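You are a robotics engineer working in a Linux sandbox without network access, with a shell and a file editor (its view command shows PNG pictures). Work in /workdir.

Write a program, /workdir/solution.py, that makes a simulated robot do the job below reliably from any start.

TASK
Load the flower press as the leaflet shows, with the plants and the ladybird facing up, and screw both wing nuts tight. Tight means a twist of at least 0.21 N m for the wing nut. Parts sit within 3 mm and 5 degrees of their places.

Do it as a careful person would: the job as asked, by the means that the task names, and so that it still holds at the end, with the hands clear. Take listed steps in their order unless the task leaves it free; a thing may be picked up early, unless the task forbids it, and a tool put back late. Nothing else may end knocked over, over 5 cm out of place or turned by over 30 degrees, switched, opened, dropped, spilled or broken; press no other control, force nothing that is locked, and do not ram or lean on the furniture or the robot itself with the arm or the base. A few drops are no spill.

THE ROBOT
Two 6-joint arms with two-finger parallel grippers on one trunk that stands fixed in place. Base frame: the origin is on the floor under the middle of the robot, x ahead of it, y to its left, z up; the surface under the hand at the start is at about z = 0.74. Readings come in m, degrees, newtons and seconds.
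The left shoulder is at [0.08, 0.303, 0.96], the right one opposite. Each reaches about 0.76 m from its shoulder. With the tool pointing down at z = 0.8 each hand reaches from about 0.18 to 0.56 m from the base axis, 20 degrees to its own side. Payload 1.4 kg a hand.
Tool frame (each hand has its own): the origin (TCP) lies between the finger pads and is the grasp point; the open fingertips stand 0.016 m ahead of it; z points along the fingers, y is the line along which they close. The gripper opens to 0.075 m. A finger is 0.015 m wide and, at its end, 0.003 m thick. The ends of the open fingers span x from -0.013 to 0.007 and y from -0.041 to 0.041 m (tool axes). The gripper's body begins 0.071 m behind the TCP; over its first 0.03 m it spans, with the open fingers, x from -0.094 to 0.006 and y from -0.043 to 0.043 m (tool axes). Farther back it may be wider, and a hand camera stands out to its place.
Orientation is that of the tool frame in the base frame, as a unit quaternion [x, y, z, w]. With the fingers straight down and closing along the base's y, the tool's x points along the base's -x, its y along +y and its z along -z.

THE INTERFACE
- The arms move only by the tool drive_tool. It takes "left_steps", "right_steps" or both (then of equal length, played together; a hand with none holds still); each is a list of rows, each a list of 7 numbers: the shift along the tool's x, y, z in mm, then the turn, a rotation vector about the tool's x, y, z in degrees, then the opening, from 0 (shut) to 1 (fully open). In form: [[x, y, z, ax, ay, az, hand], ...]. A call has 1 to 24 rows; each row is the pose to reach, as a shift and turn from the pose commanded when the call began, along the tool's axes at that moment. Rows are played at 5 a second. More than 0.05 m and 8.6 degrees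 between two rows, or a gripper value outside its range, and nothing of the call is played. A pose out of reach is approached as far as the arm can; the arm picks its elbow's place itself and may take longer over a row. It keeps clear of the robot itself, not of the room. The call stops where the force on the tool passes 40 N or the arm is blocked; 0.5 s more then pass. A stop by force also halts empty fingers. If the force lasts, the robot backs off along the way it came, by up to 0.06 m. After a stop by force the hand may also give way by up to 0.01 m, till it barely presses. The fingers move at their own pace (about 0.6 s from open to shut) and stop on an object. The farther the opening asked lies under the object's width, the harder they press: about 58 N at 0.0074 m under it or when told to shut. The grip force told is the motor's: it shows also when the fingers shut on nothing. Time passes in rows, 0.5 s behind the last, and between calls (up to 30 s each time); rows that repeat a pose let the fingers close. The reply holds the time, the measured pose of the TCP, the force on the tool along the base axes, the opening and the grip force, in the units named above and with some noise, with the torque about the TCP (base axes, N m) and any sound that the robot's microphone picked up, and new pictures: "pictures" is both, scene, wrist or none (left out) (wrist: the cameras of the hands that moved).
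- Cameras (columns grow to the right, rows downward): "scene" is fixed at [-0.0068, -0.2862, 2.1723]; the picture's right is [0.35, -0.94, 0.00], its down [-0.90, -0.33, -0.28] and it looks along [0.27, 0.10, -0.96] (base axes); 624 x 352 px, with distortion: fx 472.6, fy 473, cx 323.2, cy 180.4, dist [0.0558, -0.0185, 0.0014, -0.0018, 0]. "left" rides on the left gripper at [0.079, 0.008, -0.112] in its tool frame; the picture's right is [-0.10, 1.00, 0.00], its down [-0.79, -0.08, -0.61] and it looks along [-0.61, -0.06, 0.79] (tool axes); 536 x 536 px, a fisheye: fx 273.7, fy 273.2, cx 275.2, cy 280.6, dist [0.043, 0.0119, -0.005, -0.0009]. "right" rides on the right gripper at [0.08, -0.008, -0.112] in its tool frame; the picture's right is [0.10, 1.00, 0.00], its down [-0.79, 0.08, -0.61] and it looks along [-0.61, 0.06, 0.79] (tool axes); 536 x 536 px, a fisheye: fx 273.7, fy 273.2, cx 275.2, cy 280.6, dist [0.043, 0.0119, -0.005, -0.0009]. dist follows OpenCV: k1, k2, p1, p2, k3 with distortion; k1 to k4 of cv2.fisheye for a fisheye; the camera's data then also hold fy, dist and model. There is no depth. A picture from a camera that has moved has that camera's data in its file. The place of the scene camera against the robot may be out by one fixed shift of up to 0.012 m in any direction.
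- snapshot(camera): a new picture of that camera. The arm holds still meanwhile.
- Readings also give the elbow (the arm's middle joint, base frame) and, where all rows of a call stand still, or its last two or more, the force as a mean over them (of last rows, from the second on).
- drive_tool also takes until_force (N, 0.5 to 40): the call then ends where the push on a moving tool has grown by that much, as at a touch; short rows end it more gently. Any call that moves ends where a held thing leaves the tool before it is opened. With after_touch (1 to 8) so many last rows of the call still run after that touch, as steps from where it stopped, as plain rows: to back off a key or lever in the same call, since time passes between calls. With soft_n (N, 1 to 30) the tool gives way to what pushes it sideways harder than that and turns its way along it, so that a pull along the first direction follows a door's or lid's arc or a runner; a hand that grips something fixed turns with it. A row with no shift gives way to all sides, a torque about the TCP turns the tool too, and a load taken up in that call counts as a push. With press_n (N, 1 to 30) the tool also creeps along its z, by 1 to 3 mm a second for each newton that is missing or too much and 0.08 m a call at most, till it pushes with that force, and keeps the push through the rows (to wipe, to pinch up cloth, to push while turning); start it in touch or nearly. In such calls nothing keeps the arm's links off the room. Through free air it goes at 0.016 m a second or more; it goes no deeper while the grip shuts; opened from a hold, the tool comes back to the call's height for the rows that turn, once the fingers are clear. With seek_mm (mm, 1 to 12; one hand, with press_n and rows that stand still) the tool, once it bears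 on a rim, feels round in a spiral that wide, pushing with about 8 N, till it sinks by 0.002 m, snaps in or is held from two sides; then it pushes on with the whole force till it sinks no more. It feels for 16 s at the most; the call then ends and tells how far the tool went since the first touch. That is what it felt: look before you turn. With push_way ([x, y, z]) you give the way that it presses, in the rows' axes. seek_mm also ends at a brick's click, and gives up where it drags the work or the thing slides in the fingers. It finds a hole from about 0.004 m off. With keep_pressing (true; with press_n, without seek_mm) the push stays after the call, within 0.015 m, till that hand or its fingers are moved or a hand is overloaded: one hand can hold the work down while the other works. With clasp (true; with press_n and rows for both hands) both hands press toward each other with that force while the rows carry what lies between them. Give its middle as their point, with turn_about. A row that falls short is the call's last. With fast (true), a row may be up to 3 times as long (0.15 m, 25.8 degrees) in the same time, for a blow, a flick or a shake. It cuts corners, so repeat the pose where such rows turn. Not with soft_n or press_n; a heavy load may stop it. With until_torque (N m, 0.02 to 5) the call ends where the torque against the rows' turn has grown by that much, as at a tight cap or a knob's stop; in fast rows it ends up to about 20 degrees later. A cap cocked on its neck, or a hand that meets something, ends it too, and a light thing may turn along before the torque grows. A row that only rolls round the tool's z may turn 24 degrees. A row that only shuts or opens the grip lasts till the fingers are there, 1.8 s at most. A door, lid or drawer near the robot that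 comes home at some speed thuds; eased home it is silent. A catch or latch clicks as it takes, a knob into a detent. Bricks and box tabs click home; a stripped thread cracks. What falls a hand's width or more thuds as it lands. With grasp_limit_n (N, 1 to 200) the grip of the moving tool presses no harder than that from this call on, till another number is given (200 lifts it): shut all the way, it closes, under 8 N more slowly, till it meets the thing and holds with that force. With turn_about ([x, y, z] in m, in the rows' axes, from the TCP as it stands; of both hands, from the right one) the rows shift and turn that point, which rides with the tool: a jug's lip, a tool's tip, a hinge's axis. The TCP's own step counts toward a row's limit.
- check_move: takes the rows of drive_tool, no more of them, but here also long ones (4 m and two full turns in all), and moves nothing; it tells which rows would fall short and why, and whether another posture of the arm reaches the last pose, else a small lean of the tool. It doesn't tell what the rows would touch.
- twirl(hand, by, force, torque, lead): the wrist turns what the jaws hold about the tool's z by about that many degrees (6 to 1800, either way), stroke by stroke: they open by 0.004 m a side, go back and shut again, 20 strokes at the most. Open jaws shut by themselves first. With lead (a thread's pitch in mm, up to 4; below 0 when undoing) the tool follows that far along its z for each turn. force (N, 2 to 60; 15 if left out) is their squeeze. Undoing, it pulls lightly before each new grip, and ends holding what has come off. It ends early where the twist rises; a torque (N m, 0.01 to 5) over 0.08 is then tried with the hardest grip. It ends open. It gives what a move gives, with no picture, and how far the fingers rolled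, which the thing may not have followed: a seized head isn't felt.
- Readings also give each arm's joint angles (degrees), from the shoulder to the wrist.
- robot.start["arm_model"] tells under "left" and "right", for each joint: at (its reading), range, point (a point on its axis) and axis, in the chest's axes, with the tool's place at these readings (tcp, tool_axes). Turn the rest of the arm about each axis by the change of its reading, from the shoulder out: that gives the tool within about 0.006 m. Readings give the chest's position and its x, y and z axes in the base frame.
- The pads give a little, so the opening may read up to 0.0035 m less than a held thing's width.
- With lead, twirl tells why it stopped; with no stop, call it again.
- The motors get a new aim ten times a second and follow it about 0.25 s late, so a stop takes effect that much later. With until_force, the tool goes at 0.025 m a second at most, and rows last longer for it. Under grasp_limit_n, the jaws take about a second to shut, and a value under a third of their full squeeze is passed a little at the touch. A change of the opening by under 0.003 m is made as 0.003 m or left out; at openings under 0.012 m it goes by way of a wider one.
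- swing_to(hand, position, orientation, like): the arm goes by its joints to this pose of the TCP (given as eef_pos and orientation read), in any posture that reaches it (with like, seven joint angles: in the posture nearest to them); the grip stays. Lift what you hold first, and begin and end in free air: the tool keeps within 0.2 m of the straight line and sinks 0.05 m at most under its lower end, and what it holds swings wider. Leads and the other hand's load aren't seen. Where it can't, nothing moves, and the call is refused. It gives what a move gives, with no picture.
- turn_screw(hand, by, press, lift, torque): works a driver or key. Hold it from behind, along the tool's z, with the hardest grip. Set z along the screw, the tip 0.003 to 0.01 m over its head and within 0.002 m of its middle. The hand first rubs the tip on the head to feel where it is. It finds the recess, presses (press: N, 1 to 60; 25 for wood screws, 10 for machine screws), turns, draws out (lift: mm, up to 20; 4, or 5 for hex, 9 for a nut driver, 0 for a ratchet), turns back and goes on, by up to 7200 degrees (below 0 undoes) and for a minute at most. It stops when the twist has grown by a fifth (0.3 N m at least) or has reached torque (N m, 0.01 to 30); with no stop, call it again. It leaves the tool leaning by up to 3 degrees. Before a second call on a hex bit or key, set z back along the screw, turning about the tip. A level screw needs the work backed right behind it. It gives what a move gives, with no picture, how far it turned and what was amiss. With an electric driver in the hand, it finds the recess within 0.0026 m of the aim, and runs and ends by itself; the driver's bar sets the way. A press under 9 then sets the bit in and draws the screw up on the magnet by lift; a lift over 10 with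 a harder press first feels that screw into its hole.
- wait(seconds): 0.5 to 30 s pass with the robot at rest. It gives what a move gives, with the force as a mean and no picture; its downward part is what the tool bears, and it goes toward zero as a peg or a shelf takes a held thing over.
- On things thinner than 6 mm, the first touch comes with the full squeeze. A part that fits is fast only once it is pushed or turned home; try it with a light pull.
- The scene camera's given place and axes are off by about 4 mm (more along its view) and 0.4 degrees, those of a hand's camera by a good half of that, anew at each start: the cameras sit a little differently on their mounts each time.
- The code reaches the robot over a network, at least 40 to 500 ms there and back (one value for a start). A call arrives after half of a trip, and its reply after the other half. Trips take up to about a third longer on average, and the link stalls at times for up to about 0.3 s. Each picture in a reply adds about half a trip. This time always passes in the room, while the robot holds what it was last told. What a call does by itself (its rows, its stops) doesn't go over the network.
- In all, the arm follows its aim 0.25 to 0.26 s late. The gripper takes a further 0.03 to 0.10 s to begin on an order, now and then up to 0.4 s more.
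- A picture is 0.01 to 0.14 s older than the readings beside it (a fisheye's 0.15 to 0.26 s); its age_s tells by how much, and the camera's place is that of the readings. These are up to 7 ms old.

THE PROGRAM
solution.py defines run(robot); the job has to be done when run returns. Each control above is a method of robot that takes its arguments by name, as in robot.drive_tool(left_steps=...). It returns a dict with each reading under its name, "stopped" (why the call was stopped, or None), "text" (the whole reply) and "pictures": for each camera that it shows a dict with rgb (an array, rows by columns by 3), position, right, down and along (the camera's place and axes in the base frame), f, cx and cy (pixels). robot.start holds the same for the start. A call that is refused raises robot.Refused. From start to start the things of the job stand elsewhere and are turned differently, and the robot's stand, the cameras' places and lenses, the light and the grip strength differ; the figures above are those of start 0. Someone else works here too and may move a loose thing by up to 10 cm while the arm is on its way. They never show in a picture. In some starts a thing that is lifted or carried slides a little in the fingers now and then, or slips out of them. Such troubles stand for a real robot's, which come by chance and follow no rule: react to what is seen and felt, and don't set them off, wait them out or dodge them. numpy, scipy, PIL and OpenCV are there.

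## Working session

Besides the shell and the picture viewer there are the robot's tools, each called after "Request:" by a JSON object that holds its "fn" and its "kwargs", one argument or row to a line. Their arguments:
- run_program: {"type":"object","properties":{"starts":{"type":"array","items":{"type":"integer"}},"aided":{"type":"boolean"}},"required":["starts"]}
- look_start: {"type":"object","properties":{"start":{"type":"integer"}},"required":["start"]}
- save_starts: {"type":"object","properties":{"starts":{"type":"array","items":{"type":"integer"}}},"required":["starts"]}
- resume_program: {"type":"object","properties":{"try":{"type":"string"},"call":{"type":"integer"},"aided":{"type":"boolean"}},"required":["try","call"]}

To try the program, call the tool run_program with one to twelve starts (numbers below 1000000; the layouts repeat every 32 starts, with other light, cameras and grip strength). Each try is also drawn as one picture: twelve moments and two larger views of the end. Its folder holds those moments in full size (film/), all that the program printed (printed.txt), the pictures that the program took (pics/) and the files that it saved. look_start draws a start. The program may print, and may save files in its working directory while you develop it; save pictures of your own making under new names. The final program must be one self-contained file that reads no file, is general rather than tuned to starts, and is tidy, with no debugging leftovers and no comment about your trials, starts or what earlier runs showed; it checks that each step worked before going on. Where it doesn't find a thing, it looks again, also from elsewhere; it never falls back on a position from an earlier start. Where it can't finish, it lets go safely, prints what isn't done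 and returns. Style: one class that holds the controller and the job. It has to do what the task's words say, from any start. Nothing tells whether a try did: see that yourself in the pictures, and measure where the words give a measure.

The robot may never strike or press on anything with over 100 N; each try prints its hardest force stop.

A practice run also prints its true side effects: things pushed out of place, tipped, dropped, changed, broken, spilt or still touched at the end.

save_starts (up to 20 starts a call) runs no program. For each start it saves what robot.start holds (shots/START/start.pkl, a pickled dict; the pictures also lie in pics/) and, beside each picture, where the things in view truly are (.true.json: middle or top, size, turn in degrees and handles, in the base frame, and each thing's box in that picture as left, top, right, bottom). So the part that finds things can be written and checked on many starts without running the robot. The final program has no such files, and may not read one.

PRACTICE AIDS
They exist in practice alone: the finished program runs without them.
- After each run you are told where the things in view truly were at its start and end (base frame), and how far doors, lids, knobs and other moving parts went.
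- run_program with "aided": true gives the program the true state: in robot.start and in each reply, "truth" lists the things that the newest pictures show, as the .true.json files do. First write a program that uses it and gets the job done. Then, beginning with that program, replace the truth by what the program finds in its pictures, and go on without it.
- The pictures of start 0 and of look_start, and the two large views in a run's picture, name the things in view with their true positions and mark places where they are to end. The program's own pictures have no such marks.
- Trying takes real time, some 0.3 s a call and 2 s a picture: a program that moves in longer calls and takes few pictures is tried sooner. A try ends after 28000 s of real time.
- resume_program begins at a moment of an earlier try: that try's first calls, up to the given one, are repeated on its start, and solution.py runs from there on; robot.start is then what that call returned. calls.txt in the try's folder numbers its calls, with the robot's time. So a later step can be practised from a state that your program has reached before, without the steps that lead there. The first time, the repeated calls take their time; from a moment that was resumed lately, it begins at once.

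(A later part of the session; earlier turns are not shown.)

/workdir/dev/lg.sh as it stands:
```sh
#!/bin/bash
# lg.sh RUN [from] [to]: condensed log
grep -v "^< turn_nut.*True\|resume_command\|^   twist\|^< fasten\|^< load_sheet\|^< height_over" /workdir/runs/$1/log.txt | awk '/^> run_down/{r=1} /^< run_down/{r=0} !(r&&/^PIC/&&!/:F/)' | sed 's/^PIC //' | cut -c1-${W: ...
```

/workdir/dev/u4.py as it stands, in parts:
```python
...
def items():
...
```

```bash
cd /workdir && python dev/cs.py "043s191:21-24" 2 0,0,536,536 1.0 && sed -n 118,134p runs/043_start191/calls.txt | cut -c1-200; cat dev/dbg.py
```

```text
118 286.2 s drive_tool
119 287.3 s drive_tool
120 289.3 s drive_tool
121 290.8 s drive_tool
122 292.4 s drive_tool
123 293.9 s drive_tool
124 295.4 s drive_tool
125 296.9 s drive_tool
126 298.5 s drive_tool
127 300.0 s drive_tool
128 302.6 s drive_tool
129 304.5 s drive_tool
130 306.9 s drive_tool
131 309.6 s drive_tool
132 312.1 s drive_tool
133 318.2 s drive_tool
134 320.1 s drive_tool
import sys,pickle,os;sys.path.insert(0,'/workdir/dev')
from press import *
import press
np.set_printoptions(precision=2,suppress=True,linewidth=190,floatmode='fixed',sign=' ')
_f=None
def say(*a):
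    global _f
    _f=_f or open('log.txt','w')
    print(*a,file=_f,flush=True)
def show(T): return '(%.1f %.1f %.1f | h%.2f rx%.2f ry%.2f)'%(*(T[:3,3]*1e3),heading(T),np.degrees(np.arcsin(T[2,1])),-np.degrees(np.arcsin(T[2,0])))
def shown(T): return '(%.1f %.1f %.1f | h%.1f tilt %.1f roll %.1f)'%(*(T[:3,3]*1e3),heading(T),tilt(T),np.degrees(np.arcsin(T[2,0])))
def draw(view,rgb,fits,scale=2):
    im=cv2.resize(np.asarray(rgb)[:,:,::-1],None,fx=scale,fy=scale,interpolation=cv2.INTER_CUBIC).copy()
    cs,_=cv2.findContours(cv2.resize(view.hidden,None,fx=scale,fy=scale,interpolation=0),cv2.RETR_LIST,1);cv2.drawContours(im,cs,-1,(255,0,255),1)
    for f in fits:
        for u,g,s in zip(project(view,transform(f.pose,f.edges[:,:3])),f.good,f.seen):
            if s: cv2.circle(im,tuple(np.round((u+.5)*scale-.5).astype(int)),1,(0,255,0) if g else (0,0,255),-1)
    return im
TRACE={'pick_nut','put_nut_down','load_sheet','carry_sheet','sits_on_press','pick_sheet','thread_sheet','start_nut','has_caught','seat_nut','tighten','run_down','return_to_nut','move_press','put_away','turn_nut','resume_command','fasten','read_facing','check_press','survey'}
class Dbg(FlowerPress):
    n=0;calls=0;verbose=False
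    def take_reply(s,r):
        super().take_reply(r);s.calls+=1
        snd=[l for l in r['text'].split('\n') if 'sound' in l or 'heard' in l]
        if s.verbose or r['stopped'] or snd: say('  call',s.calls,'t',r['time'],'tool',show(s.tool()@pose(DOWN)),'w',r['right_width'],'F',r['right_contact_force'],r['right_ft_torque'][2],(r['stopped'] or '')[:70],snd or '')
    def take_view(s):
        pre={k:v for k,v in s.__dict__.items() if k not in('robot','view')}
        os.makedirs('d',exist_ok=True);s.n+=1
        r=dict(s.reply);pic=dict(r['pictures']['right']);pic['rgb']=cv2.imencode('.webp',np.asarray(pic['rgb']),[cv2.IMWRITE_WEBP_QUALITY,101])[1].ravel();r['pictures']={'right':pic};pre['reply']=r
        pickle.dump(pre,open(f'd/{s.n}.pkl','wb'))
        for b in s.slabs+list(s.fitted.values()): b.fit=None
        super().take_view()
    def inhand(s,n):
        T=s.mount()@n.in_camera;q=transform(T,[0,0,WING_GRIP])*1e3;return 'hand %.1f %.1f s%.0f'%(q[0],q[2],swing_of(T))
    def gap_to_bolt(s,nut):
        d=super().gap_to_bolt(nut);say('   GAP',s.n,'%.1f'%(1e3*d),s.inhand(nut),*true_nuts(s.reply));return d
    def pick_sheet(s,sheet,grip):
        say('   pick',sheet.kind,show(s.slab_pose(sheet)),'flat' if sheet.flat else 'ASLANT','along %.0f lean %.0f'%(1e3*grip[0,3],np.degrees(np.arcsin(grip[2,0]))));return super().pick_sheet(sheet,grip)
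    def slide_sheet(s,sheet,push):
        say('   slide',sheet.kind,show(s.slab_pose(sheet)),'flat' if sheet.flat else 'ASLANT','by',1e3*(push.end-push.start)[:2,3],push.opening,push.press);return super().slide_sheet(sheet,push)
    drops=()
    def travel(s,T,*a,**k):
        key=(len(s.stack),len(s.fitted))
        if s.held is not None and key in s.drops and np.linalg.norm((T-s.tool())[:2,3])>.1:
            s.drops.remove(key);q=s.joints;u=s.rng.uniform(.1,1.25);U=s.tool(q+u*(s.joints_for(T)-q));U[2,3]=TABLE+.085
            if s.margin(U)>1:
                super().travel(U);s.set_grip(s.reply['right_width']+.006);s.set_grip(0);say('   DROP',key,'%.2f'%u,show(U));return False
        return super().travel(T,*a,**k)
    def gauge_nut(s,nut):
        a=s.inhand(nut);super().gauge_nut(nut);say('   GAUGE',s.n,a,'->',s.inhand(nut))
    def lower_onto(s,T,*a,**k):
        super().lower_onto(T,*a,**k);say('   low lean %.0f miss %.1f %.1f %.1f'%(np.degrees(np.arcsin(T[2,0])),*1e3*(s.tool()-T)[:3,3]),s.inhand(s.held) if s.held is not None and s.held.kind=='nut' else '')
    def read_twist(s,nut):
        t=super().read_twist(nut);say('   twist %.2f Fz %.0f h %.1f'%(t,s.reply['right_contact_force'][2],heading(s.tool())));return t
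    def study(s,search):
        super().study(search)
        L=s.slabs+[n for n in s.nuts if search and n.seen]+([s.held] if s.held is not None else [])+list(s.fitted.values())
        fits=[b.fit for b in L if getattr(b,'fit',None) is not None]
        fits+=[f.sheet for f in fits if hasattr(f,'sheet')]
        cv2.imwrite(f'd/{s.n}.jpg',draw(s.view,s.reply['pictures']['right']['rgb'],fits),[1,80])
        ex=''
        if s.base is not None:
            B=s.slab_pose(s.base);ex='B %.0f %.0f %.0f'%(*B[:2,3]*1e3,heading(B))
            for n in [s.held]+list(s.fitted.values()):
                if n is not None and n.kind=='nut' and n.seen and hasattr(n,'side'):
                    W=s.camera()@n.fit.pose;d=(W[:3,3]-s.on_bolt(n.side,0)[:3,3])*1e3
                    if np.linalg.norm(W[:3,3]-s.tool()[:3,3])<.06: ex+=' n-b %.1f %.1f %.1f tilt %.0f'%(*d,tilt(W))+(' miss %.1f %.1f %.1f'%tuple(1e3*(s.tool()[:3,3]-s.nut_grip(n.pose,0 if n.pose[:2,1]@s.tool()[:2,0]<0 else 180,SCREW_LEAN)[:3,3])) if n is not s.held else '')
        say('PIC',s.n,'c',s.calls,'t%.0f'%s.reply['time'],' '.join('%s:%s%s'%(b.kind[:4],str(b.seen)[0],'(%.2f,%.0f)'%(b.fit.score,getattr(b.fit,'surprise',100*getattr(b.fit,'match',-.01))) if getattr(b,'fit',None) is not None else '') for b in L if b.seen is not None or b is s.base),ex,*true_nuts(s.reply))
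    def __getattribute__(s,n):
        f=object.__getattribute__(s,n)
        if n in TRACE:
            def g(*a,**k):
                n in('turn_nut','seat_nut','put_nut_down','sits_on_press','has_caught','pick_sheet','thread_sheet') or say('>',n,s.calls,*[shown(x.pose) if n=='pick_nut' and x is a[0] else getattr(x,'kind',x if isinstance(x,(str,int,float)) else '') for x in a]);r=f(*a,**k)
                say('<',n,s.calls,r if not isinstance(r,SimpleNamespace) else {k:(show(v) if isinstance(v,np.ndarray) and v.shape==(4,4) else v) for k,v in r.__dict__.items()});return r
            return g
        return f
    def report(s):
        for b in s.nuts: say('    nut',shown(b.pose),b.sure,b.misses)
        for b in s.slabs: say('   ',b.kind,show(s.slab_pose(b)))
        say('   off',s.state[OFFSET],'sag',s.state[SAG],'play',s.state[PLAY],'\n   mount',s.state[MOUNT]*[57.3,57.3,57.3,1e3,1e3,1e3],'+-',np.sqrt(np.diag(s.covariance))[MOUNT]*[57.3,57.3,57.3,1e3,1e3,1e3],'shift',s.state[SHIFT]*1e3,'yield %.1f'%s.state[YIELD],'lag',s.lag[0],s.lag[1])
def flat(x,y,z,yaw,pitch=0,roll=0): return pose(rot('z',yaw)@rot('y',pitch)@rot('x',roll)@DOWN,(x,y,z))
def unpack(path):
    d=pickle.load(open(path,'rb'));pic=(d['reply'].get('pictures') or {}).get('right')
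    if pic is not None and pic['rgb'].ndim<3: pic['rgb']=cv2.imdecode(pic['rgb'],1)
    return d
def load(run,i,cls=FlowerPress,study=True,search=False):
    p=cls.__new__(cls);p.__dict__.update(unpack(f'/workdir/runs/{run}/d/{i}.pkl'))
    if study: FlowerPress.study(p,search)
    return p
def plan(p,T,z,size,pitch):
    xs,ys=(np.arange(-s/2,s/2,pitch) for s in size)
    P=transform(T,np.dstack([*np.meshgrid(xs,-ys),np.full((len(ys),len(xs)),z)]))
    return sample(np.ascontiguousarray(p.reply['pictures']['right']['rgb'][:,:,::-1]),project(p.view,transform(inverse(p.view.camera),P)),cv2.INTER_CUBIC)
def restore(robot,path):
    p=Dbg(robot) if 'right' in (robot.start.get('pictures') or {}) else Dbg.__new__(Dbg)
    p.__dict__.update(unpack(path));p.robot=robot
    return p
def dump(p,name='end.pkl'):
    pickle.dump({k:v for k,v in p.__dict__.items() if k not in('robot','view')},open(name,'wb'))
def left_to(robot,point,bearing,dist=.09,z=.805,up=1):
    zz=np.array([np.cos(np.radians(bearing)),np.sin(np.radians(bearing)),0.]);zz=zz*np.cos(.2)+[0,0,-np.sin(.2)]
    y=np.array([0,0,up*1.]);y-=zz*(y@zz);y/=np.linalg.norm(y);x=np.cross(y,zz)
    q=Rotation.from_matrix(np.array([x,y,zz]).T).as_quat();P=np.array([*point[:2],z])-dist*zz*[1,1,0]
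    r=robot.swing_to(hand='left',position=[*map(float,P+[0,0,.06])],orientation=[*map(float,q)])
    return robot.swing_to(hand='left',position=[*map(float,P)],orientation=[*map(float,q)])
_k=[0]
def side(robot,point,tag=''):
    pic=robot.snapshot(camera='left')['pictures']['left'];_k[0]+=1
    C=pose(np.array([pic['right'],pic['down'],pic['along']]).T,pic['position'])
    v=SimpleNamespace(focal=np.array([pic['f'],pic['fy']]),centre=np.array([pic['cx'],pic['cy']]),dist=np.array(pic['dist']))
    d=np.array(point)-C[:3,3];d[2]=0;d/=np.linalg.norm(d);r=np.cross(d,[0,0,1])
    a,b=np.meshgrid(np.arange(-180,180)*2e-4,np.arange(180,-180,-1)*2e-4)
    P=np.array(point)+a[...,None]*r+b[...,None]*[0,0,1]
    im=sample(np.ascontiguousarray(pic['rgb'][:,:,::-1]),project(v,transform(inverse(C),P)),cv2.INTER_CUBIC)
    cv2.putText(im,'%d %s'%(_k[0],tag),(4,16),0,.5,(0,255,255),1);cv2.imwrite('side%02d.png'%_k[0],im);cv2.imwrite('sidefull.png',pic['rgb'][:,:,::-1])
def true_nuts(reply,base=[None]):
    L=reply.get('truth') or []
    for t in L:
        if t['name']=='flower press base': base[0]=t
    out=[]
    if base[0] is None: return out
    b=base[0];B=pose(rot('z',b['yaw']),(*b['centre'][:2],TABLE))
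    for t in L:
        if t['name']=='wing nut':
            c=np.array(t['centre']);bolts=transform(B,[(-HOLE_X,0,BOLT_TOP),(HOLE_X,0,BOLT_TOP)]);k=np.linalg.norm(bolts-c,axis=1).argmin()
            if np.linalg.norm(bolts[k]-c)<.06 and t['foot_top_z'][0]>.7775: out.append('TRUE dxy %s foot %.0f top %.0f yaw %s tilt %s b%s'%((c-bolts[k])[:2]*1e3,1e3*(t['foot_top_z'][0]-.785),1e3*(t['foot_top_z'][1]-.785),t['yaw'],t.get('tilt'),b["yaw"]))
    return out
def loads(p):
    q=p.joints;c=backward(p.command);r=p.reply;T=forward(q)
    def fn(x):
        U=forward(x);return np.r_[U[:3,3],Rotation.from_matrix(U[:3,:3]@T[:3,:3].T).as_rotvec()]
    J=jacobian(fn,q,1e-4)[1]*57.2958
    F=r.get('right_mean force') or r['right_contact_force']
    return '     d %s tau %s F %s M %s'%(c-q if c is not None else None,-J.T@np.r_[F,r['right_ft_torque']],np.array(F),np.array(r['right_ft_torque']))
def resumed(robot,run,i,search=True):
    p=restore(robot,f'/workdir/runs/{run}/d/{i}.pkl');p.robot=robot;p.n-=1
    for k,v in dict(facing=0,fitted={},leaflet_foot=np.inf,adrift=False,stroke_miss=np.zeros(3)).items(): p.__dict__.setdefault(k,v)
    p.study(search);return p

def whole(robot,sheets=(),nuts=()):
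    import traceback,time,json
    p=Dbg(robot);t0=time.time();layout=-1
    P=np.array([t['centre'][:2] for t in robot.start.get('truth') or [] if t['name'] in('flower press base','daisy blotter','fern blotter','ladybird board')])
    if len(P): layout=int(np.argmin([np.linalg.norm(P[:,None]-np.array(L),axis=2).min(1).sum() for L in json.load(open('/workdir/dev/layouts.json'))]))
    say('cwd',os.getcwd(),'layout',layout);p.rng=np.random.default_rng(int(np.asarray(robot.start['pictures']['right']['rgb']).sum()))
    if layout in sheets:
        p.drops=[(k,0) for k in range(5)];Dbg.read_facing=lambda s:(_ for _ in ()).throw(RuntimeError('sheets only'))
    if layout in nuts: p.drops=[(5,0),(5,0),(5,1),(5,1)]
    try: p.run()
    except Exception:
        say(traceback.format_exc());print(traceback.format_exc()[-400:])
    p.report();dump(p);print(len(p.stack),p.calls,p.n,'%.0f s'%(time.time()-t0))
```

View /workdir/view/a.jpg

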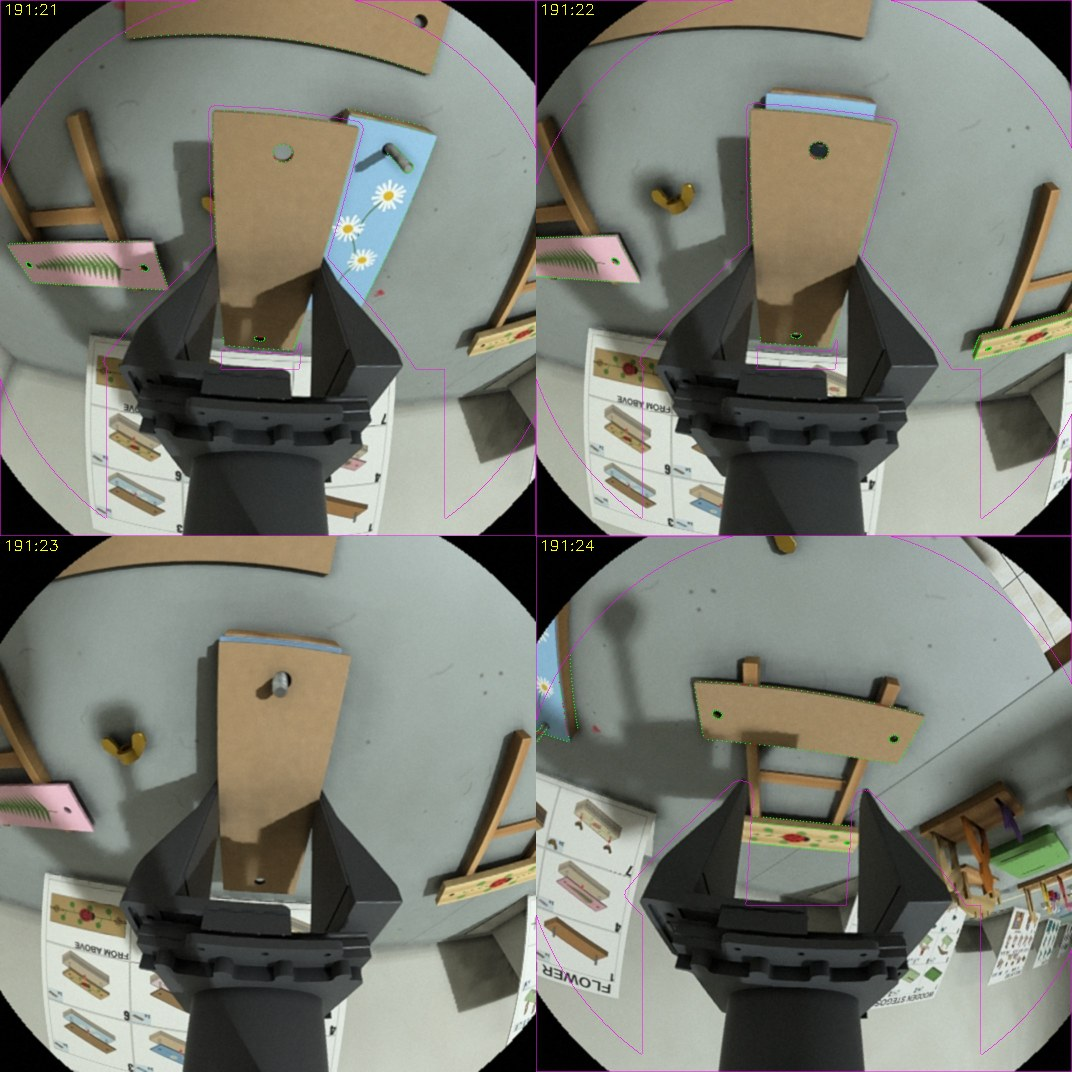

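```bash
cd /workdir && cat src/f_nuts.py
```

```text
    # ------------------------------------------------------------ finding nuts

    def grounded(self, T):
        """A nut's measured pose, set down on the table or the press if it is nearly there."""
        lowest = transform(T, NUT_POINTS)[:, 2].min()
        gap = min(lowest - TABLE, lowest - TABLE - self.stack_height(), key=abs)
        sight = T[:3, 3] - self.view.camera[:3, 3]
        sight /= np.linalg.norm(sight)
        way = 2 * sight * sight[2] + [0, 0, 1]
        return shift(*-gap * way / way[2]) @ T if abs(gap) < 0.008 or lowest < TABLE else T

    def spot_nuts(self):
        """Updates the list of loose nuts from the newest picture."""
        view = self.view
        eye = view.camera[:3, 3]
        for nut in self.nuts:
            T = inverse(view.camera) @ nut.pose
            points = transform(T, NUT_POINTS)
            shown = (not is_hidden(view, project(view, points)).any() and 0 < points[:, 2].min() < 0.3
                     and in_plain_sight(view, nut.pose[:3, 3]))
            nut.seen = False if shown else None
            if shown and points[:, 2].min() < 0.17:
                nut.fit = fit_nut(view, T, pose_doubt(4, 0.0015), (8, 5, 3))
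                if nut.fit.match > 0.6 and nut.fit.score > 0.87:
                    nut.pose, nut.seen, nut.sure, nut.misses = self.grounded(view.camera @ nut.fit.pose), True, True, 0
        top, spots = TABLE + self.stack_height(), []
        if self.base is not None:
            to_press = inverse(self.slab_pose(self.base))
            spots = [spot for spot in brass_spots(view, top)
                     if (abs(transform(to_press, spot)[:2]) < [LENGTH / 2 + 0.003, WIDTH / 2 + 0.003]).all()]
        fits = [lying_nut(view, spot) for spot in spots + brass_spots(view, TABLE)
                if not any(np.linalg.norm(self.on_bolt(side, 0)[:3, 3] - spot) < 0.02 for side in self.fitted)
                and not any(nut.seen for nut in self.nuts_near(spot))]
        for fit in sorted(fits, key=lambda fit: -fit.match - fit.score):
            T = self.grounded(view.camera @ fit.pose)
            known = self.nuts_near(transform(T, NUT_MIDDLE))
            pixels = [project(view, transform(other.pose, NUT_MIDDLE))
                      for other in [fit] + [nut.fit for nut in self.nuts if nut.seen]]
            if (fit.match < 0.45 or fit.score < 0.6 or fit.seen.mean() < 0.9
                    or any(np.linalg.norm(pixel - pixels[0]) < 8 for pixel in pixels[1:])):
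                continue
            nut = known[0] if known else SimpleNamespace(kind="nut", eye=eye, sure=False, awkward=False)
            self.nuts += [] if known else [nut]
            nut.pose, nut.fit, nut.seen, nut.misses = T, fit, True, 0
            nut.sure = nut.sure or np.linalg.norm(eye - nut.eye) > 0.05 or np.linalg.norm(eye - T[:3, 3]) < 0.22
        for nut in self.nuts:
            nut.misses += nut.seen is False
        self.nuts = sorted((nut for nut in self.nuts if nut.sure or not nut.misses), key=lambda nut: nut.misses)[:4]

    def nuts_near(self, point):
        return [nut for nut in self.nuts if np.linalg.norm(transform(nut.pose, NUT_MIDDLE) - point) < 0.018]

    def measure_held_nut(self):
        """Measures how the nut in the hand lies before the camera, and hides what it covers.

        It may have swung about its wing tips or slid up or down. Its distance is kept as it was gripped.
        """
        nut, view = self.held, self.view
        up = view.camera[2, :3]
        guesses = [shift(*slide * up) @ nut.gripped @ shift(z=WING_GRIP) @ pose(rot("x", swing)) @ shift(z=-WING_GRIP)
                   for slide in (0, -0.004, 0.004) for swing in range(-120, 121, 15)]
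        guesses.sort(key=lambda guess: -nut_match(view, guess)[0])
        options = []
        for guess in [nut.gripped] + guesses[:3]:
            doubt = pose_doubt([4, 2, 4], [0.0015, 0.00025, 0.00025])
            doubt[3:, 3:] += np.outer(*[0.0004 * up @ guess[:3, :3]] * 2)
            fit = fit_nut(view, guess, doubt, (6, 4, 3))
            change = np.linalg.norm(untwist(inverse(nut.gripped) @ guess) / np.repeat([1, 0.01], 3))
            options.append((fit.match + 0.5 * fit.score - 0.08 * np.sqrt(change), fit))
        nut.fit = max(options, key=lambda option: option[0])[1]
        nut.seen = nut.fit.match > 0.4 and nut.fit.score > 0.55
        if nut.seen:
            nut.in_camera = nut.fit.pose
        for part in NUT_PARTS:
            hide(view, transform(nut.in_camera, part), 2)

    def measure_fitted_nut(self, nut):
        """Measures a nut on its bolt, whichever way its wings stand, and hides what it covers."""
        view = self.view
        nut.seen = None
        T = inverse(view.camera) @ self.on_bolt(nut.side, nut.height)
        if T[2, 3] < 0.4 * np.linalg.norm(T[:3, 3]) or T[2, 3] > 0.45:
            return
        guesses = [T @ pose(rot("z", angle)) for angle in range(0, 180, 12)]
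        guesses.sort(key=lambda guess: -nut_match(view, guess, slide=True)[0])
        nut.fit = max((fit_nut(view, guess, pose_doubt([2, 2, 8], 0.002), (8, 5, 3)) for guess in guesses[:2]),
                      key=lambda fit: fit.match + 0.5 * fit.score)
        if nut.fit.seen.mean() > 0.4:
            nut.seen = bool(nut.fit.match > 0.5 and nut.fit.score > 0.6 and tilt(view.camera @ nut.fit.pose) < 12)
        for part in NUT_PARTS:
            hide(view, transform(nut.fit.pose if nut.seen else guesses[0], part), 2 if nut.seen else 4)

    # ------------------------------------------------------------ handling nuts

    @staticmethod
    def nut_grip(T, flip, lean):
        """The tool pose that pinches the wing tips of a nut at T, leaning about the line between them.

        For a lying nut the fingertips' lower corner stands on the table, with the wing amid what lies over it.
        """
        R = rot("z", heading(T) + 90 + flip) @ rot("y", lean) @ DOWN
        point = transform(T, [0, 0, WING_GRIP])
        if tilt(T) < 20:
            return pose(R, point - R @ [-0.0055, 0, FINGERTIP - 0.008])
        floor = transform(T, NUT_POINTS)[:, 2].min()
        height = max(point[2] - floor - abs(T[2, 0]) * WING_SPAN / 2, 0.0015)
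        low, high = sorted(TIP_CORNERS @ R.T, key=lambda corner: corner[2])
        end, slope = (high - low) * [1, 1, 0], np.tan(np.radians(max(abs(lean), 1)))
        width = np.linalg.norm(end)
        return pose(R, [*point[:2], floor] - end * (min(height / slope, width) - height * slope) / 2 / width - low)

    def free_spots(self, nut, boxes):
        """A few well-spread places for a nut, clear also of where another one was seen last."""
        taken = [other.pose[:3, 3] for other in self.nuts if other is not nut]
        chosen = []
        for spot in self.table_spots(boxes):
            if self.on_table(spot, 0.03) and all(np.linalg.norm(spot - other) > 0.045 for other in chosen + taken):
                chosen.append(spot)
        return chosen[:8]

    def easiest_place(self, tool, middle, boxes, spots, start):
        """The reachable pose nearest to joint angles start that carries a tool pose, and a point under it, to a spot."""
        options = []
        for spot in spots:
            for turn in range(0, 360, 20):
                place = pose(rot("z", turn), spot) @ shift(*-middle) @ tool
                if self.margin(place) > 10 and self.can_reach(place, NUT_OPENING, boxes):
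                    options.append((abs(self.joints_for(place) - start).sum(), place))
            if options:
                return min(options, key=lambda option: option[0])[1]
        return None

    def standing_place(self, in_tool, most, boxes, spots, start):
        """Where to let go of a nut held like this so that it leans by no more than most and settles upright."""
        swing = swing_of(in_tool)
        leans = [lean for lean in range(-48, 49, 3) if abs(lean - swing) <= most]
        for lean in sorted(leans, key=lambda lean: max(abs(lean - swing), 12) + 0.1 * abs(lean)):
            tool = pose(rot("y", lean) @ DOWN)
            foot = np.array([*(tool @ in_tool)[:2, 3], transform(tool @ in_tool, NUT_POINTS)[:, 2].min()])
            if self.clearance(shift(z=TABLE + 0.002 - foot[2]) @ tool, NUT_OPENING, []) > 0:
                place = self.easiest_place(tool, foot, boxes, spots, start)
                if place is not None:
                    return place
        return None

    def plan_righting(self, T, boxes, spots, skip=0):
        """A grip on a lying nut at T and a pose to let go at, from which it settles with its wings up."""
        leans = np.roll((30, 35, 25, 40, -30, -35, -25, -40, 20, -20), -3 * skip)
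        for most, lean, flip in itertools.product((24, 32, 38), leans, (0, 180)):
            grasp = self.nut_grip(T, flip, lean)
            if abs(swing_of(inverse(grasp) @ T)) < most + 48 and self.can_reach(grasp, NUT_OPENING, boxes):
                place = self.standing_place(inverse(grasp) @ T, most, boxes, spots, self.joints_for(grasp))
                if place is not None:
                    return SimpleNamespace(grip=partial(self.nut_grip, flip=flip, lean=lean), place=place, neat=True)
        return None

    def plan_transfer(self, T, boxes, spots):
        """A grip on a nut at T and a pose that sets it down, upright or flat on its side, where it is easy to handle."""
        wings = rot("z", heading(T))
        tipped = np.sign(T[2, 1]) * max(0, tilt(T) - 90)
        laid = wings @ rot("x", -tipped) @ wings.T @ T[:3, :3]
        for lean, flip in itertools.product((10, -10, 0, 20, -20, 30, -30, -40), (0, 180)):
            grasp = self.nut_grip(T, flip, lean)
            if not self.can_reach(grasp, NUT_OPENING, boxes):
                continue
            for spot, turn in itertools.product(spots[:4], range(0, 360, 30)):
                R = rot("z", turn) @ laid
                goal = pose(R, spot - [*(R @ NUT_MIDDLE)[:2], (NUT_POINTS @ R[2]).min()])
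                place = goal @ inverse(T) @ grasp
                if (self.margin(place) > 8 and self.can_reach(place, NUT_OPENING, boxes)
                        and (tilt(T) < 20 or self.plan_righting(goal, boxes, spots[:3]))):
                    return SimpleNamespace(grip=partial(self.nut_grip, flip=flip, lean=lean), place=place, neat=True)
        return None

    def plan_rescue(self, T, boxes, spots, skip=0):
        """Any grip at all on a nut that lies close to something, and a free place to take it to."""
        def grip(T, R, ahead, height):
            corners = TIP_CORNERS @ R.T
            middle = transform(T, NUT_MIDDLE) - corners.mean(0) + ahead * R[:, 0]
            return pose(R, (*middle[:2], transform(T, NUT_POINTS)[:, 2].min() + height - corners[:, 2].min()))

        turns = sorted(range(0, 360, 10), key=lambda turn: abs(wrap(turn + 90 * skip, 180)))
        for height, ahead, lean, turn in itertools.product((0.002, 0.005), (0, -0.005, 0.005), (0, 20, 40), turns):
            outward = rot("z", bearing(T[:3, 3]))
            R = outward @ rot("y", -lean) @ outward.T @ rot("z", heading(T) + turn) @ DOWN
            grasp = grip(T, R, ahead, height)
            if abs(R[2, 1]) < 0.1 and self.can_reach(grasp, NUT_OPENING, boxes):
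                under = np.array([*transform(T, NUT_MIDDLE)[:2], transform(T, NUT_POINTS)[:, 2].min()])
                place = self.easiest_place(grasp, under, boxes, spots, self.joints_for(grasp))
                if place is not None:
                    return SimpleNamespace(grip=partial(grip, R=R, ahead=ahead, height=height), place=place, neat=False)
        return None

    def pick_nut(self, nut, grip, neat=True):
        """Pinches a nut, if neat by its wing tips, and lifts it; tells whether it is in the hand."""
        planned = nut.pose
        self.travel(self.raised(grip(planned), 0.025), grip=NUT_OPENING / FULL_OPENING)
        self.look(search=True)
        if nut.seen and nut.pose[:2, 0] @ planned[:2, 0] < 0:
            nut.pose = nut.pose @ pose(rot("z", 180))
        if nut.seen is False or np.linalg.norm(untwist(inverse(planned) @ nut.pose) / np.repeat([0.3, 0.012], 3)) > 1:
            return False
        grasp, upright = grip(nut.pose), tilt(nut.pose) < 20
        if self.margin(grasp) < 1:
            return False
        self.lower_onto(grasp, 0.0012, 0.0025 * (neat and not upright))
        held = inverse(self.tool()) @ nut.pose @ pose(rot("z", 180 * (nut.pose[:3, 0] @ grasp[:3, 1] > 0)))
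        nut.in_camera = nut.gripped = inverse(self.mount()) @ shift(y=-transform(held, NUT_MIDDLE)[1]) @ held
        self.nuts = [other for other in self.nuts if other is not nut]
        self.set_grip(0, STROKE_SQUEEZE if upright else NUT_SQUEEZE, 7)
        if self.holds_nut() or not neat:
            self.move(self.raised(self.tool(), 0.02), step=0.006)
        if self.holds_nut() or not neat:
            self.held = nut
            return True
        self.let_go(NUT_OPENING)
        self.watch(*nut.pose[:2, 3], 0.2)
        return False

    def holds_nut(self):
        return abs(self.reply["right_width"] - WING_SPAN) < 0.005

    def put_nut_down(self, place):
        """Sets the held nut down so that it just touches the table, lets go, and looks at it."""
        if self.travel(self.raised(place, 0.02)):
            self.look()
            lowest = transform(place @ self.mount() @ self.held.in_camera, NUT_POINTS)[:, 2].min()
            self.lower_onto(shift(z=np.clip(TABLE - lowest, -0.003, 0.01)) @ place, 0.005, 0.001)
        self.let_go(NUT_OPENING)
        self.look(search=True)

    def take_nut(self):
        """Gets a nut into the hand with its wings up, first standing it up on the table if it lies."""
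        near = self.tool()[:2, 3]
        for attempt in range(30):
            nuts = self.search(lambda: [nut for nut in self.nuts if nut.sure and not nut.misses],
                               near, *(nut.pose[:2, 3] for nut in self.nuts))
            if not nuts:
                raise RuntimeError("a wing nut can't be found")
            nut = min(nuts, key=lambda nut: (tilt(nut.pose) > 20) + 2 * nut.awkward + np.linalg.norm(nut.pose[:2, 3] - near))
            boxes, upright, near = self.obstacles(nut), tilt(nut.pose) < 20, nut.pose[:2, 3]
            grips = [partial(self.nut_grip, flip=flip, lean=SCREW_LEAN) for flip in (0, 180)]
            grips = [grip for grip in grips if upright and self.can_reach(grip(nut.pose), NUT_OPENING, boxes)]
            if grips:
                if self.pick_nut(nut, max(grips, key=lambda grip: self.margin(grip(nut.pose)))):
                    return nut
                continue
            spots = self.free_spots(nut, boxes)
            plan = (not upright and attempt % 4 < 3 and self.plan_righting(nut.pose, boxes, spots, attempt // 2)
                    or attempt % 8 < 7 and self.plan_transfer(nut.pose, boxes, spots)
                    or self.plan_rescue(nut.pose, boxes, spots, attempt)
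                    or nut.awkward and self.plan_rescue(nut.pose, self.obstacles(nut, racks=False), spots, attempt))
            if not plan:
                if nut.awkward:
                    self.make_room(transform(nut.pose, NUT_MIDDLE))
                nut.awkward = True
                self.outline_parts()
                self.watch(*near, 0.18, 50 * (attempt % 3 - 1))
            elif self.pick_nut(nut, plan.grip, plan.neat):
                self.put_nut_down(plan.place)
                near = self.tool()[:2, 3]
        raise RuntimeError("a wing nut couldn't be stood up")
```

```bash
cd /workdir && W=130 dev/lg.sh 043_start163 1 2000 | grep -v "^[0-9]* c " | awk '/read_facing/{f=1} f' | head -230
```

```text
> read_facing 137
< read_facing 141 None
> fasten 141 -1
> pick_nut 143 (423.9 -239.4 746.7 | h139.4 tilt 90.3 roll 2.5)  True
   low lean 25 miss 1.9 0.2 0.1 
< pick_nut 154 True
   low lean -48 miss 0.4 -0.8 3.2 hand -3.8 13.0 s-62
< put_nut_down 164 None
> pick_nut 164 (400.9 -181.8 740.0 | h28.1 tilt 0.2 roll -0.0) 
   low lean -15 miss 0.4 0.2 0.6 
< pick_nut 171 True
> start_nut 171 nut -1
   DROP (5, 0) 0.39 (385.1 -238.0 825.0 | h-179.44 rx-2.44 ry1.34)
< seat_nut 175 False
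< start_nut 175 False
> put_away 175
< put_away 177 None
> pick_nut 179 (356.0 -241.6 749.6 | h-57.6 tilt 115.3 roll -0.5)  True
   low lean 10 miss 1.4 -0.3 2.2 
< pick_nut 188 True
   low lean 35 miss 0.1 0.6 1.3 hand -3.5 15.2 s124
< put_nut_down 197 None
> pick_nut 197 (402.1 -171.7 746.7 | h3.2 tilt 88.8 roll -19.5)  True
   low lean 25 miss 1.6 1.4 0.4 
  call 208 t 525.8 tool (405.1 -175.3 764.1 | h-85.99 rx0.99 ry26.60) w 0.0146 F [-0.5, 0.3, -0.6] 0.02 stopped in row 1 (right ha
< pick_nut 214 False
> pick_nut 214 (398.9 -185.6 749.8 | h17.1 tilt 119.2 roll -0.3)  True
   low lean 10 miss 0.4 -0.5 1.4 
< pick_nut 222 True
   DROP (5, 0) 0.21 (376.2 -285.7 825.0 | h-131.64 rx1.16 ry-0.76)
< put_nut_down 228 None
> pick_nut 228 (501.1 -229.1 746.7 | h116.3 tilt 88.9 roll 1.6)  True
   low lean -10 miss 1.7 1.0 1.7 
< pick_nut 239 True
   low lean -10 miss -0.4 -0.8 1.8 hand -1.8 12.7 s-100
< put_nut_down 248 None
> pick_nut 248 (290.1 -526.5 746.7 | h115.8 tilt 89.5 roll 17.3)  True
   low lean 20 miss -0.5 -0.5 1.9 
  call 255 t 640.3 tool (293.9 -525.1 763.3 | h25.45 rx-0.02 ry21.19) w 0.013 F [-0.8, 0.6, 0.1] -0.01 stopped in row 1 (right han
< pick_nut 261 False
> pick_nut 261 (284.3 -541.6 749.8 | h-30.7 tilt 118.0 roll -0.4)  True
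   low lean 40 miss 0.9 -0.1 5.0 
< pick_nut 272 False
> pick_nut 272 (283.6 -546.5 746.7 | h-33.6 tilt 88.3 roll -18.8)  True
   low lean -20 miss -0.8 -0.4 4.4 
< pick_nut 281 True
   low lean 45 miss -1.4 -1.6 9.4 hand 0.3 14.6 s71
< put_nut_down 295 None
> pick_nut 295 (298.9 -525.2 740.1 | h147.1 tilt 0.5 roll 0.4) 
   low lean -15 miss 1.1 -0.8 1.4 
< pick_nut 305 True
> start_nut 305 nut -1
   GAUGE 61 hand -5.6 7.8 s-15 -> hand -4.8 6.8 s-14
< seat_nut 321 True
   GAP 63 0.3 hand -4.6 6.6 s-13 TRUE dxy [ 0.17 -0.74] foot 6 top 24 yaw -178.0 tilt 0 b-176.0
< has_caught 328 True
< start_nut 328 True
> run_down 328 nut
  call 408 t 1087.5 tool (445.3 -309.4 798.1 | h-80.27 rx-0.93 ry-14.84) w 0.0314 F [0.2, -0.8, 3.6] -0.11 stopped in row 23 (righ
< turn_nut 409 False
> tighten 414 nut
< tighten 424 True
< run_down 426 True
> fasten 426 1
> pick_nut 429 (432.6 -228.7 757.8 | h21.5 tilt 179.2 roll -0.1)  False
   low lean 0 miss -2.1 -1.4 -1.3 
< pick_nut 436 True
   low lean 0 miss 1.4 -0.8 0.8 hand -5.9 11.3 s177
< put_nut_down 445 None
> pick_nut 445 (402.8 -179.1 757.9 | h21.1 tilt 178.4 roll -0.3)  False
   low lean 0 miss 1.4 0.6 1.8 
< pick_nut 457 True
   low lean 0 miss 1.4 0.4 -0.1 hand -3.7 15.2 s179
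< put_nut_down 466 None
> pick_nut 466 (401.0 -180.2 757.8 | h22.9 tilt 179.8 roll -0.2)  False
   low lean 0 miss 0.4 -0.1 1.8 
< pick_nut 477 True
   low lean 0 miss 1.0 -0.8 0.2 hand -4.1 14.5 s178
< put_nut_down 486 None
> pick_nut 486 (400.9 -180.9 757.9 | h21.4 tilt 179.2 roll -0.7)  False
   low lean 0 miss 1.0 -0.3 0.6 
< pick_nut 495 True
   low lean 0 miss 1.0 1.2 0.9 hand -4.6 13.7 s-180
< put_nut_down 504 None
> pick_nut 504 (400.4 -178.7 757.8 | h22.3 tilt 179.6 roll 0.2)  False
   low lean 0 miss 1.0 0.4 1.8 
< pick_nut 514 True
   low lean 0 miss 1.3 0.3 0.9 hand -3.2 14.8 s179
< put_nut_down 524 None
> pick_nut 524 (400.4 -179.5 758.0 | h21.1 tilt 178.7 roll -0.9)  False
   low lean 0 miss 2.2 0.2 2.6 
< pick_nut 533 True
   low lean 0 miss 0.1 -0.2 0.5 hand -4.7 15.4 s180
< put_nut_down 543 None
> pick_nut 543 (399.3 -179.6 757.8 | h22.5 tilt 179.7 roll -0.0)  False
   low lean 0 miss 1.2 -0.5 0.3 
< pick_nut 550 True
   low lean 0 miss 3.2 0.1 1.1 hand -3.2 13.3 s178
< put_nut_down 560 None
> pick_nut 560 (402.2 -179.7 758.0 | h20.5 tilt 178.9 roll -0.9)  False
   low lean 0 miss 1.7 0.2 1.6 
< pick_nut 570 True
   low lean 0 miss 1.2 -0.1 1.7 hand -4.5 14.6 s180
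< put_nut_down 579 None
> pick_nut 579 (400.7 -179.9 757.8 | h21.2 tilt 179.8 roll -0.2)  False
   low lean 0 miss 1.7 0.8 1.8 
< pick_nut 589 True
   low lean 0 miss 1.5 0.1 0.6 hand -2.5 14.8 s179
< put_nut_down 599 None
> pick_nut 599 (399.8 -180.5 757.9 | h20.6 tilt 179.1 roll -0.5)  False
   low lean 0 miss 0.3 -0.3 -0.7 
< pick_nut 606 True
   low lean 0 miss 0.8 0.7 0.7 hand -4.6 11.8 s180
< put_nut_down 615 None
> pick_nut 615 (399.9 -178.7 757.9 | h21.2 tilt 179.6 roll -0.3)  False
   low lean 0 miss 0.2 0.5 0.6 
< pick_nut 622 True
   low lean 0 miss 0.0 -0.3 -0.9 hand -3.2 13.4 s178
< put_nut_down 632 None
> pick_nut 632 (398.5 -180.9 757.9 | h20.7 tilt 179.3 roll -0.4)  False
   low lean 0 miss 0.2 -0.1 0.0 
< pick_nut 642 True
   low lean 0 miss 0.8 0.7 0.6 hand -4.1 13.6 s-179
< put_nut_down 651 None
> pick_nut 651 (400.2 -179.2 757.9 | h21.4 tilt 179.3 roll -0.2)  False
   low lean 0 miss 0.6 0.7 1.4 
< pick_nut 662 True
   low lean 0 miss 1.4 0.4 0.6 hand -3.6 14.3 s-179
< put_nut_down 671 None
> pick_nut 671 (400.6 -180.1 757.9 | h19.5 tilt 179.0 roll -0.6)  False
   low lean 0 miss -0.6 -0.9 0.3 
< pick_nut 679 True
   low lean 0 miss 1.5 1.0 0.4 hand -4.6 13.5 s180
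< put_nut_down 688 None
> pick_nut 688 (400.5 -178.9 757.9 | h21.1 tilt 179.5 roll -0.2)  False
   low lean 0 miss -0.3 0.0 0.5 
< pick_nut 697 True
   low lean 0 miss 2.3 0.3 1.0 hand -4.0 13.3 s177
< put_nut_down 707 None
> pick_nut 707 (402.2 -179.2 757.9 | h19.4 tilt 179.2 roll -0.7)  False
   low lean 0 miss 1.8 0.9 1.4 
< pick_nut 720 True
   low lean 0 miss 1.1 -0.2 0.6 hand -4.0 13.8 s180
< put_nut_down 730 None
> pick_nut 730 (400.7 -180.3 757.9 | h20.3 tilt 179.6 roll -0.4)  False
   low lean 0 miss -1.5 -0.6 -0.2 
< pick_nut 739 True
   low lean 0 miss 1.4 1.5 0.7 hand -5.8 12.6 s178
< put_nut_down 750 None
> pick_nut 750 (402.7 -177.5 758.0 | h18.6 tilt 178.4 roll -0.7)  False
   low lean 0 miss 0.4 0.0 0.5 
< pick_nut 757 True
   low lean 0 miss 1.3 0.9 0.6 hand -4.2 13.0 s179
< put_nut_down 766 None
> pick_nut 766 (400.6 -178.9 757.9 | h20.8 tilt 179.2 roll -0.5)  False
   low lean 0 miss 0.8 0.3 0.3 
< pick_nut 777 True
   low lean 0 miss -0.7 0.2 -0.7 hand -4.1 13.0 s177
< put_nut_down 784 None
> pick_nut 784 (398.5 -179.8 757.9 | h20.0 tilt 179.1 roll 0.4)  False
   low lean 0 miss 1.3 -0.2 0.4 
< pick_nut 794 True
   low lean 0 miss 0.1 0.8 0.3 hand -4.7 13.3 s180
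< put_nut_down 803 None
> pick_nut 803 (399.4 -178.6 757.9 | h21.3 tilt 179.3 roll -0.5)  False
   low lean 0 miss 0.5 0.4 0.6 
< pick_nut 813 True
   low lean 0 miss 1.2 0.7 0.4 hand -4.0 13.6 s179
< put_nut_down 824 None
> pick_nut 824 (399.4 -178.8 758.0 | h20.3 tilt 178.6 roll -1.0)  False
   low lean 0 miss -0.4 -0.5 0.3 
< pick_nut 832 True
   low lean 0 miss 0.3 0.2 0.2 hand -4.3 13.3 s180
< put_nut_down 841 None
> pick_nut 841 (399.3 -179.6 757.8 | h22.1 tilt 179.9 roll -0.1)  False
   low lean 0 miss -0.2 0.8 1.4 
< pick_nut 854 True
   low lean 0 miss 0.0 0.6 -0.6 hand -4.3 14.3 s178
< put_nut_down 861 None
> pick_nut 861 (399.8 -179.7 758.1 | h20.5 tilt 178.3 roll -1.4)  False
   low lean 0 miss 1.4 0.6 1.4 
< pick_nut 873 True
   low lean 0 miss 1.4 1.3 0.7 hand -4.2 13.8 s180
< put_nut_down 882 None
> pick_nut 882 (400.6 -178.4 757.9 | h22.5 tilt 179.3 roll -0.7)  False
   low lean 0 miss 1.2 1.4 1.7 
< pick_nut 893 True
   low lean 0 miss 1.3 0.8 -0.3 hand -2.4 14.4 s177
< put_nut_down 901 None
> pick_nut 901 (399.5 -179.5 757.9 | h21.1 tilt 179.2 roll -0.7)  False
   low lean 0 miss 2.0 1.1 1.0 
< pick_nut 913 True
   low lean 0 miss 0.8 0.9 0.8 hand -3.8 13.9 s180
< put_nut_down 924 None
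> pick_nut 924 (400.6 -179.5 757.8 | h22.2 tilt 179.8 roll -0.1)  False
   low lean 0 miss -0.8 0.1 0.6 
< pick_nut 933 True
   low lean 0 miss 0.8 0.6 0.4 hand -5.2 13.4 s178
< put_nut_down 942 None
> pick_nut 942 (399.6 -178.9 758.0 | h22.0 tilt 178.7 roll -1.0)  False
   low lean 0 miss 0.2 -0.1 1.2 
< pick_nut 952 True
   low lean 0 miss 0.1 0.9 0.6 hand -4.4 13.7 s-180
< put_nut_down 961 None
> pick_nut 961 (399.4 -178.6 757.8 | h23.6 tilt 179.6 roll 0.1)  False
   low lean 0 miss 0.4 0.7 0.6 
< pick_nut 971 True
   low lean 0 miss 1.4 1.4 0.7 hand -2.9 13.5 s179
< put_nut_down 981 None
> pick_nut 981 (400.4 -178.5 758.0 | h22.2 tilt 178.7 roll -1.2)  False
   low lean 0 miss 0.4 0.3 1.2 
< pick_nut 991 True
   low lean 0 miss 1.7 0.7 0.7 hand -4.0 14.1 s-179
< put_nut_down 1000 None
> put_away 1000
< put_away 1002 None
    nut (401.0 -179.5 757.8 | h23.4 tilt 179.7 roll -0.2) True 0
    base (379.4 -318.6 740.0 | h-177.53 rx0.00 ry-0.00)
   off [ 0.60 -0.45  0.80 -0.06 -1.15  1.45] sag [ 0.00  0.10  0.04  0.55  0.21  0.00] play [-0.12 -0.05 -0.03 -0.04 -0.03  0.01] 
   mount [-0.29 -0.01 -0.15  1.34  2.27 -1.22] +- [ 0.05  0.16  0.21  0.59  0.55  0.66] shift [ 2.55 -7.68  0.18] yield 11.5 lag [
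```

```bash
cd /workdir && cat > dev/u5.py <<'E'
import re,glob,sys,collections
stat=collections.defaultdict(collections.Counter)
def cls(t,r):
    return 'up' if t<20 else 'down' if t>150 else '118' if t>105 else 'roll' if abs(r)>12 else 'roll5' if abs(r)>5 else 'flat'
for f in sorted(glob.glob('runs/0*/log.txt')):
    if int(f[5:8])<int(sys.argv[1]): continue
    L=open(f).read().split('\n');seq=[]
    for l in L:
        m=re.match(r'> pick_nut (\d+) .*tilt ([\d.]+) roll ([-\d.]+)',l)
        if m: seq.append([cls(float(m[2]),float(m[3])),'',None])
        m=re.match(r'   low lean (-?\d+)',l)
        if m and seq and seq[-1][2] is None: seq[-1][2]=m[1]
        if l.startswith('< pick_nut') and 'False' in l: seq[-1][1]='x' if seq[-1][2] else 'n'
        if l.startswith('> start_nut'): seq.append(['S','',''])
        if 'DROP' in l: seq.append(['D','',''])
    if seq: print(f[5:-8],' '.join(a+('(%s)'%c if a in('roll','118') else '')+b for a,b,c in seq))
    for a,b in zip(seq,seq[1:]): stat[a[0]][a[1]+'>'+b[0]]+=1
for k,v in stat.items(): print(k,dict(v))
E
python dev/u5.py 34 | cut -c1-230
```

```text
036_start64 S STraceback (most recent call last):
  File "/workdir/dev/u5.py", line 13, in <module>
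    if l.startswith('< pick_nut') and 'False' in l: seq[-1][1]='x' if seq[-1][2] else 'n'
                                                                      ~~~^^^^
IndexError: list index out of range
```

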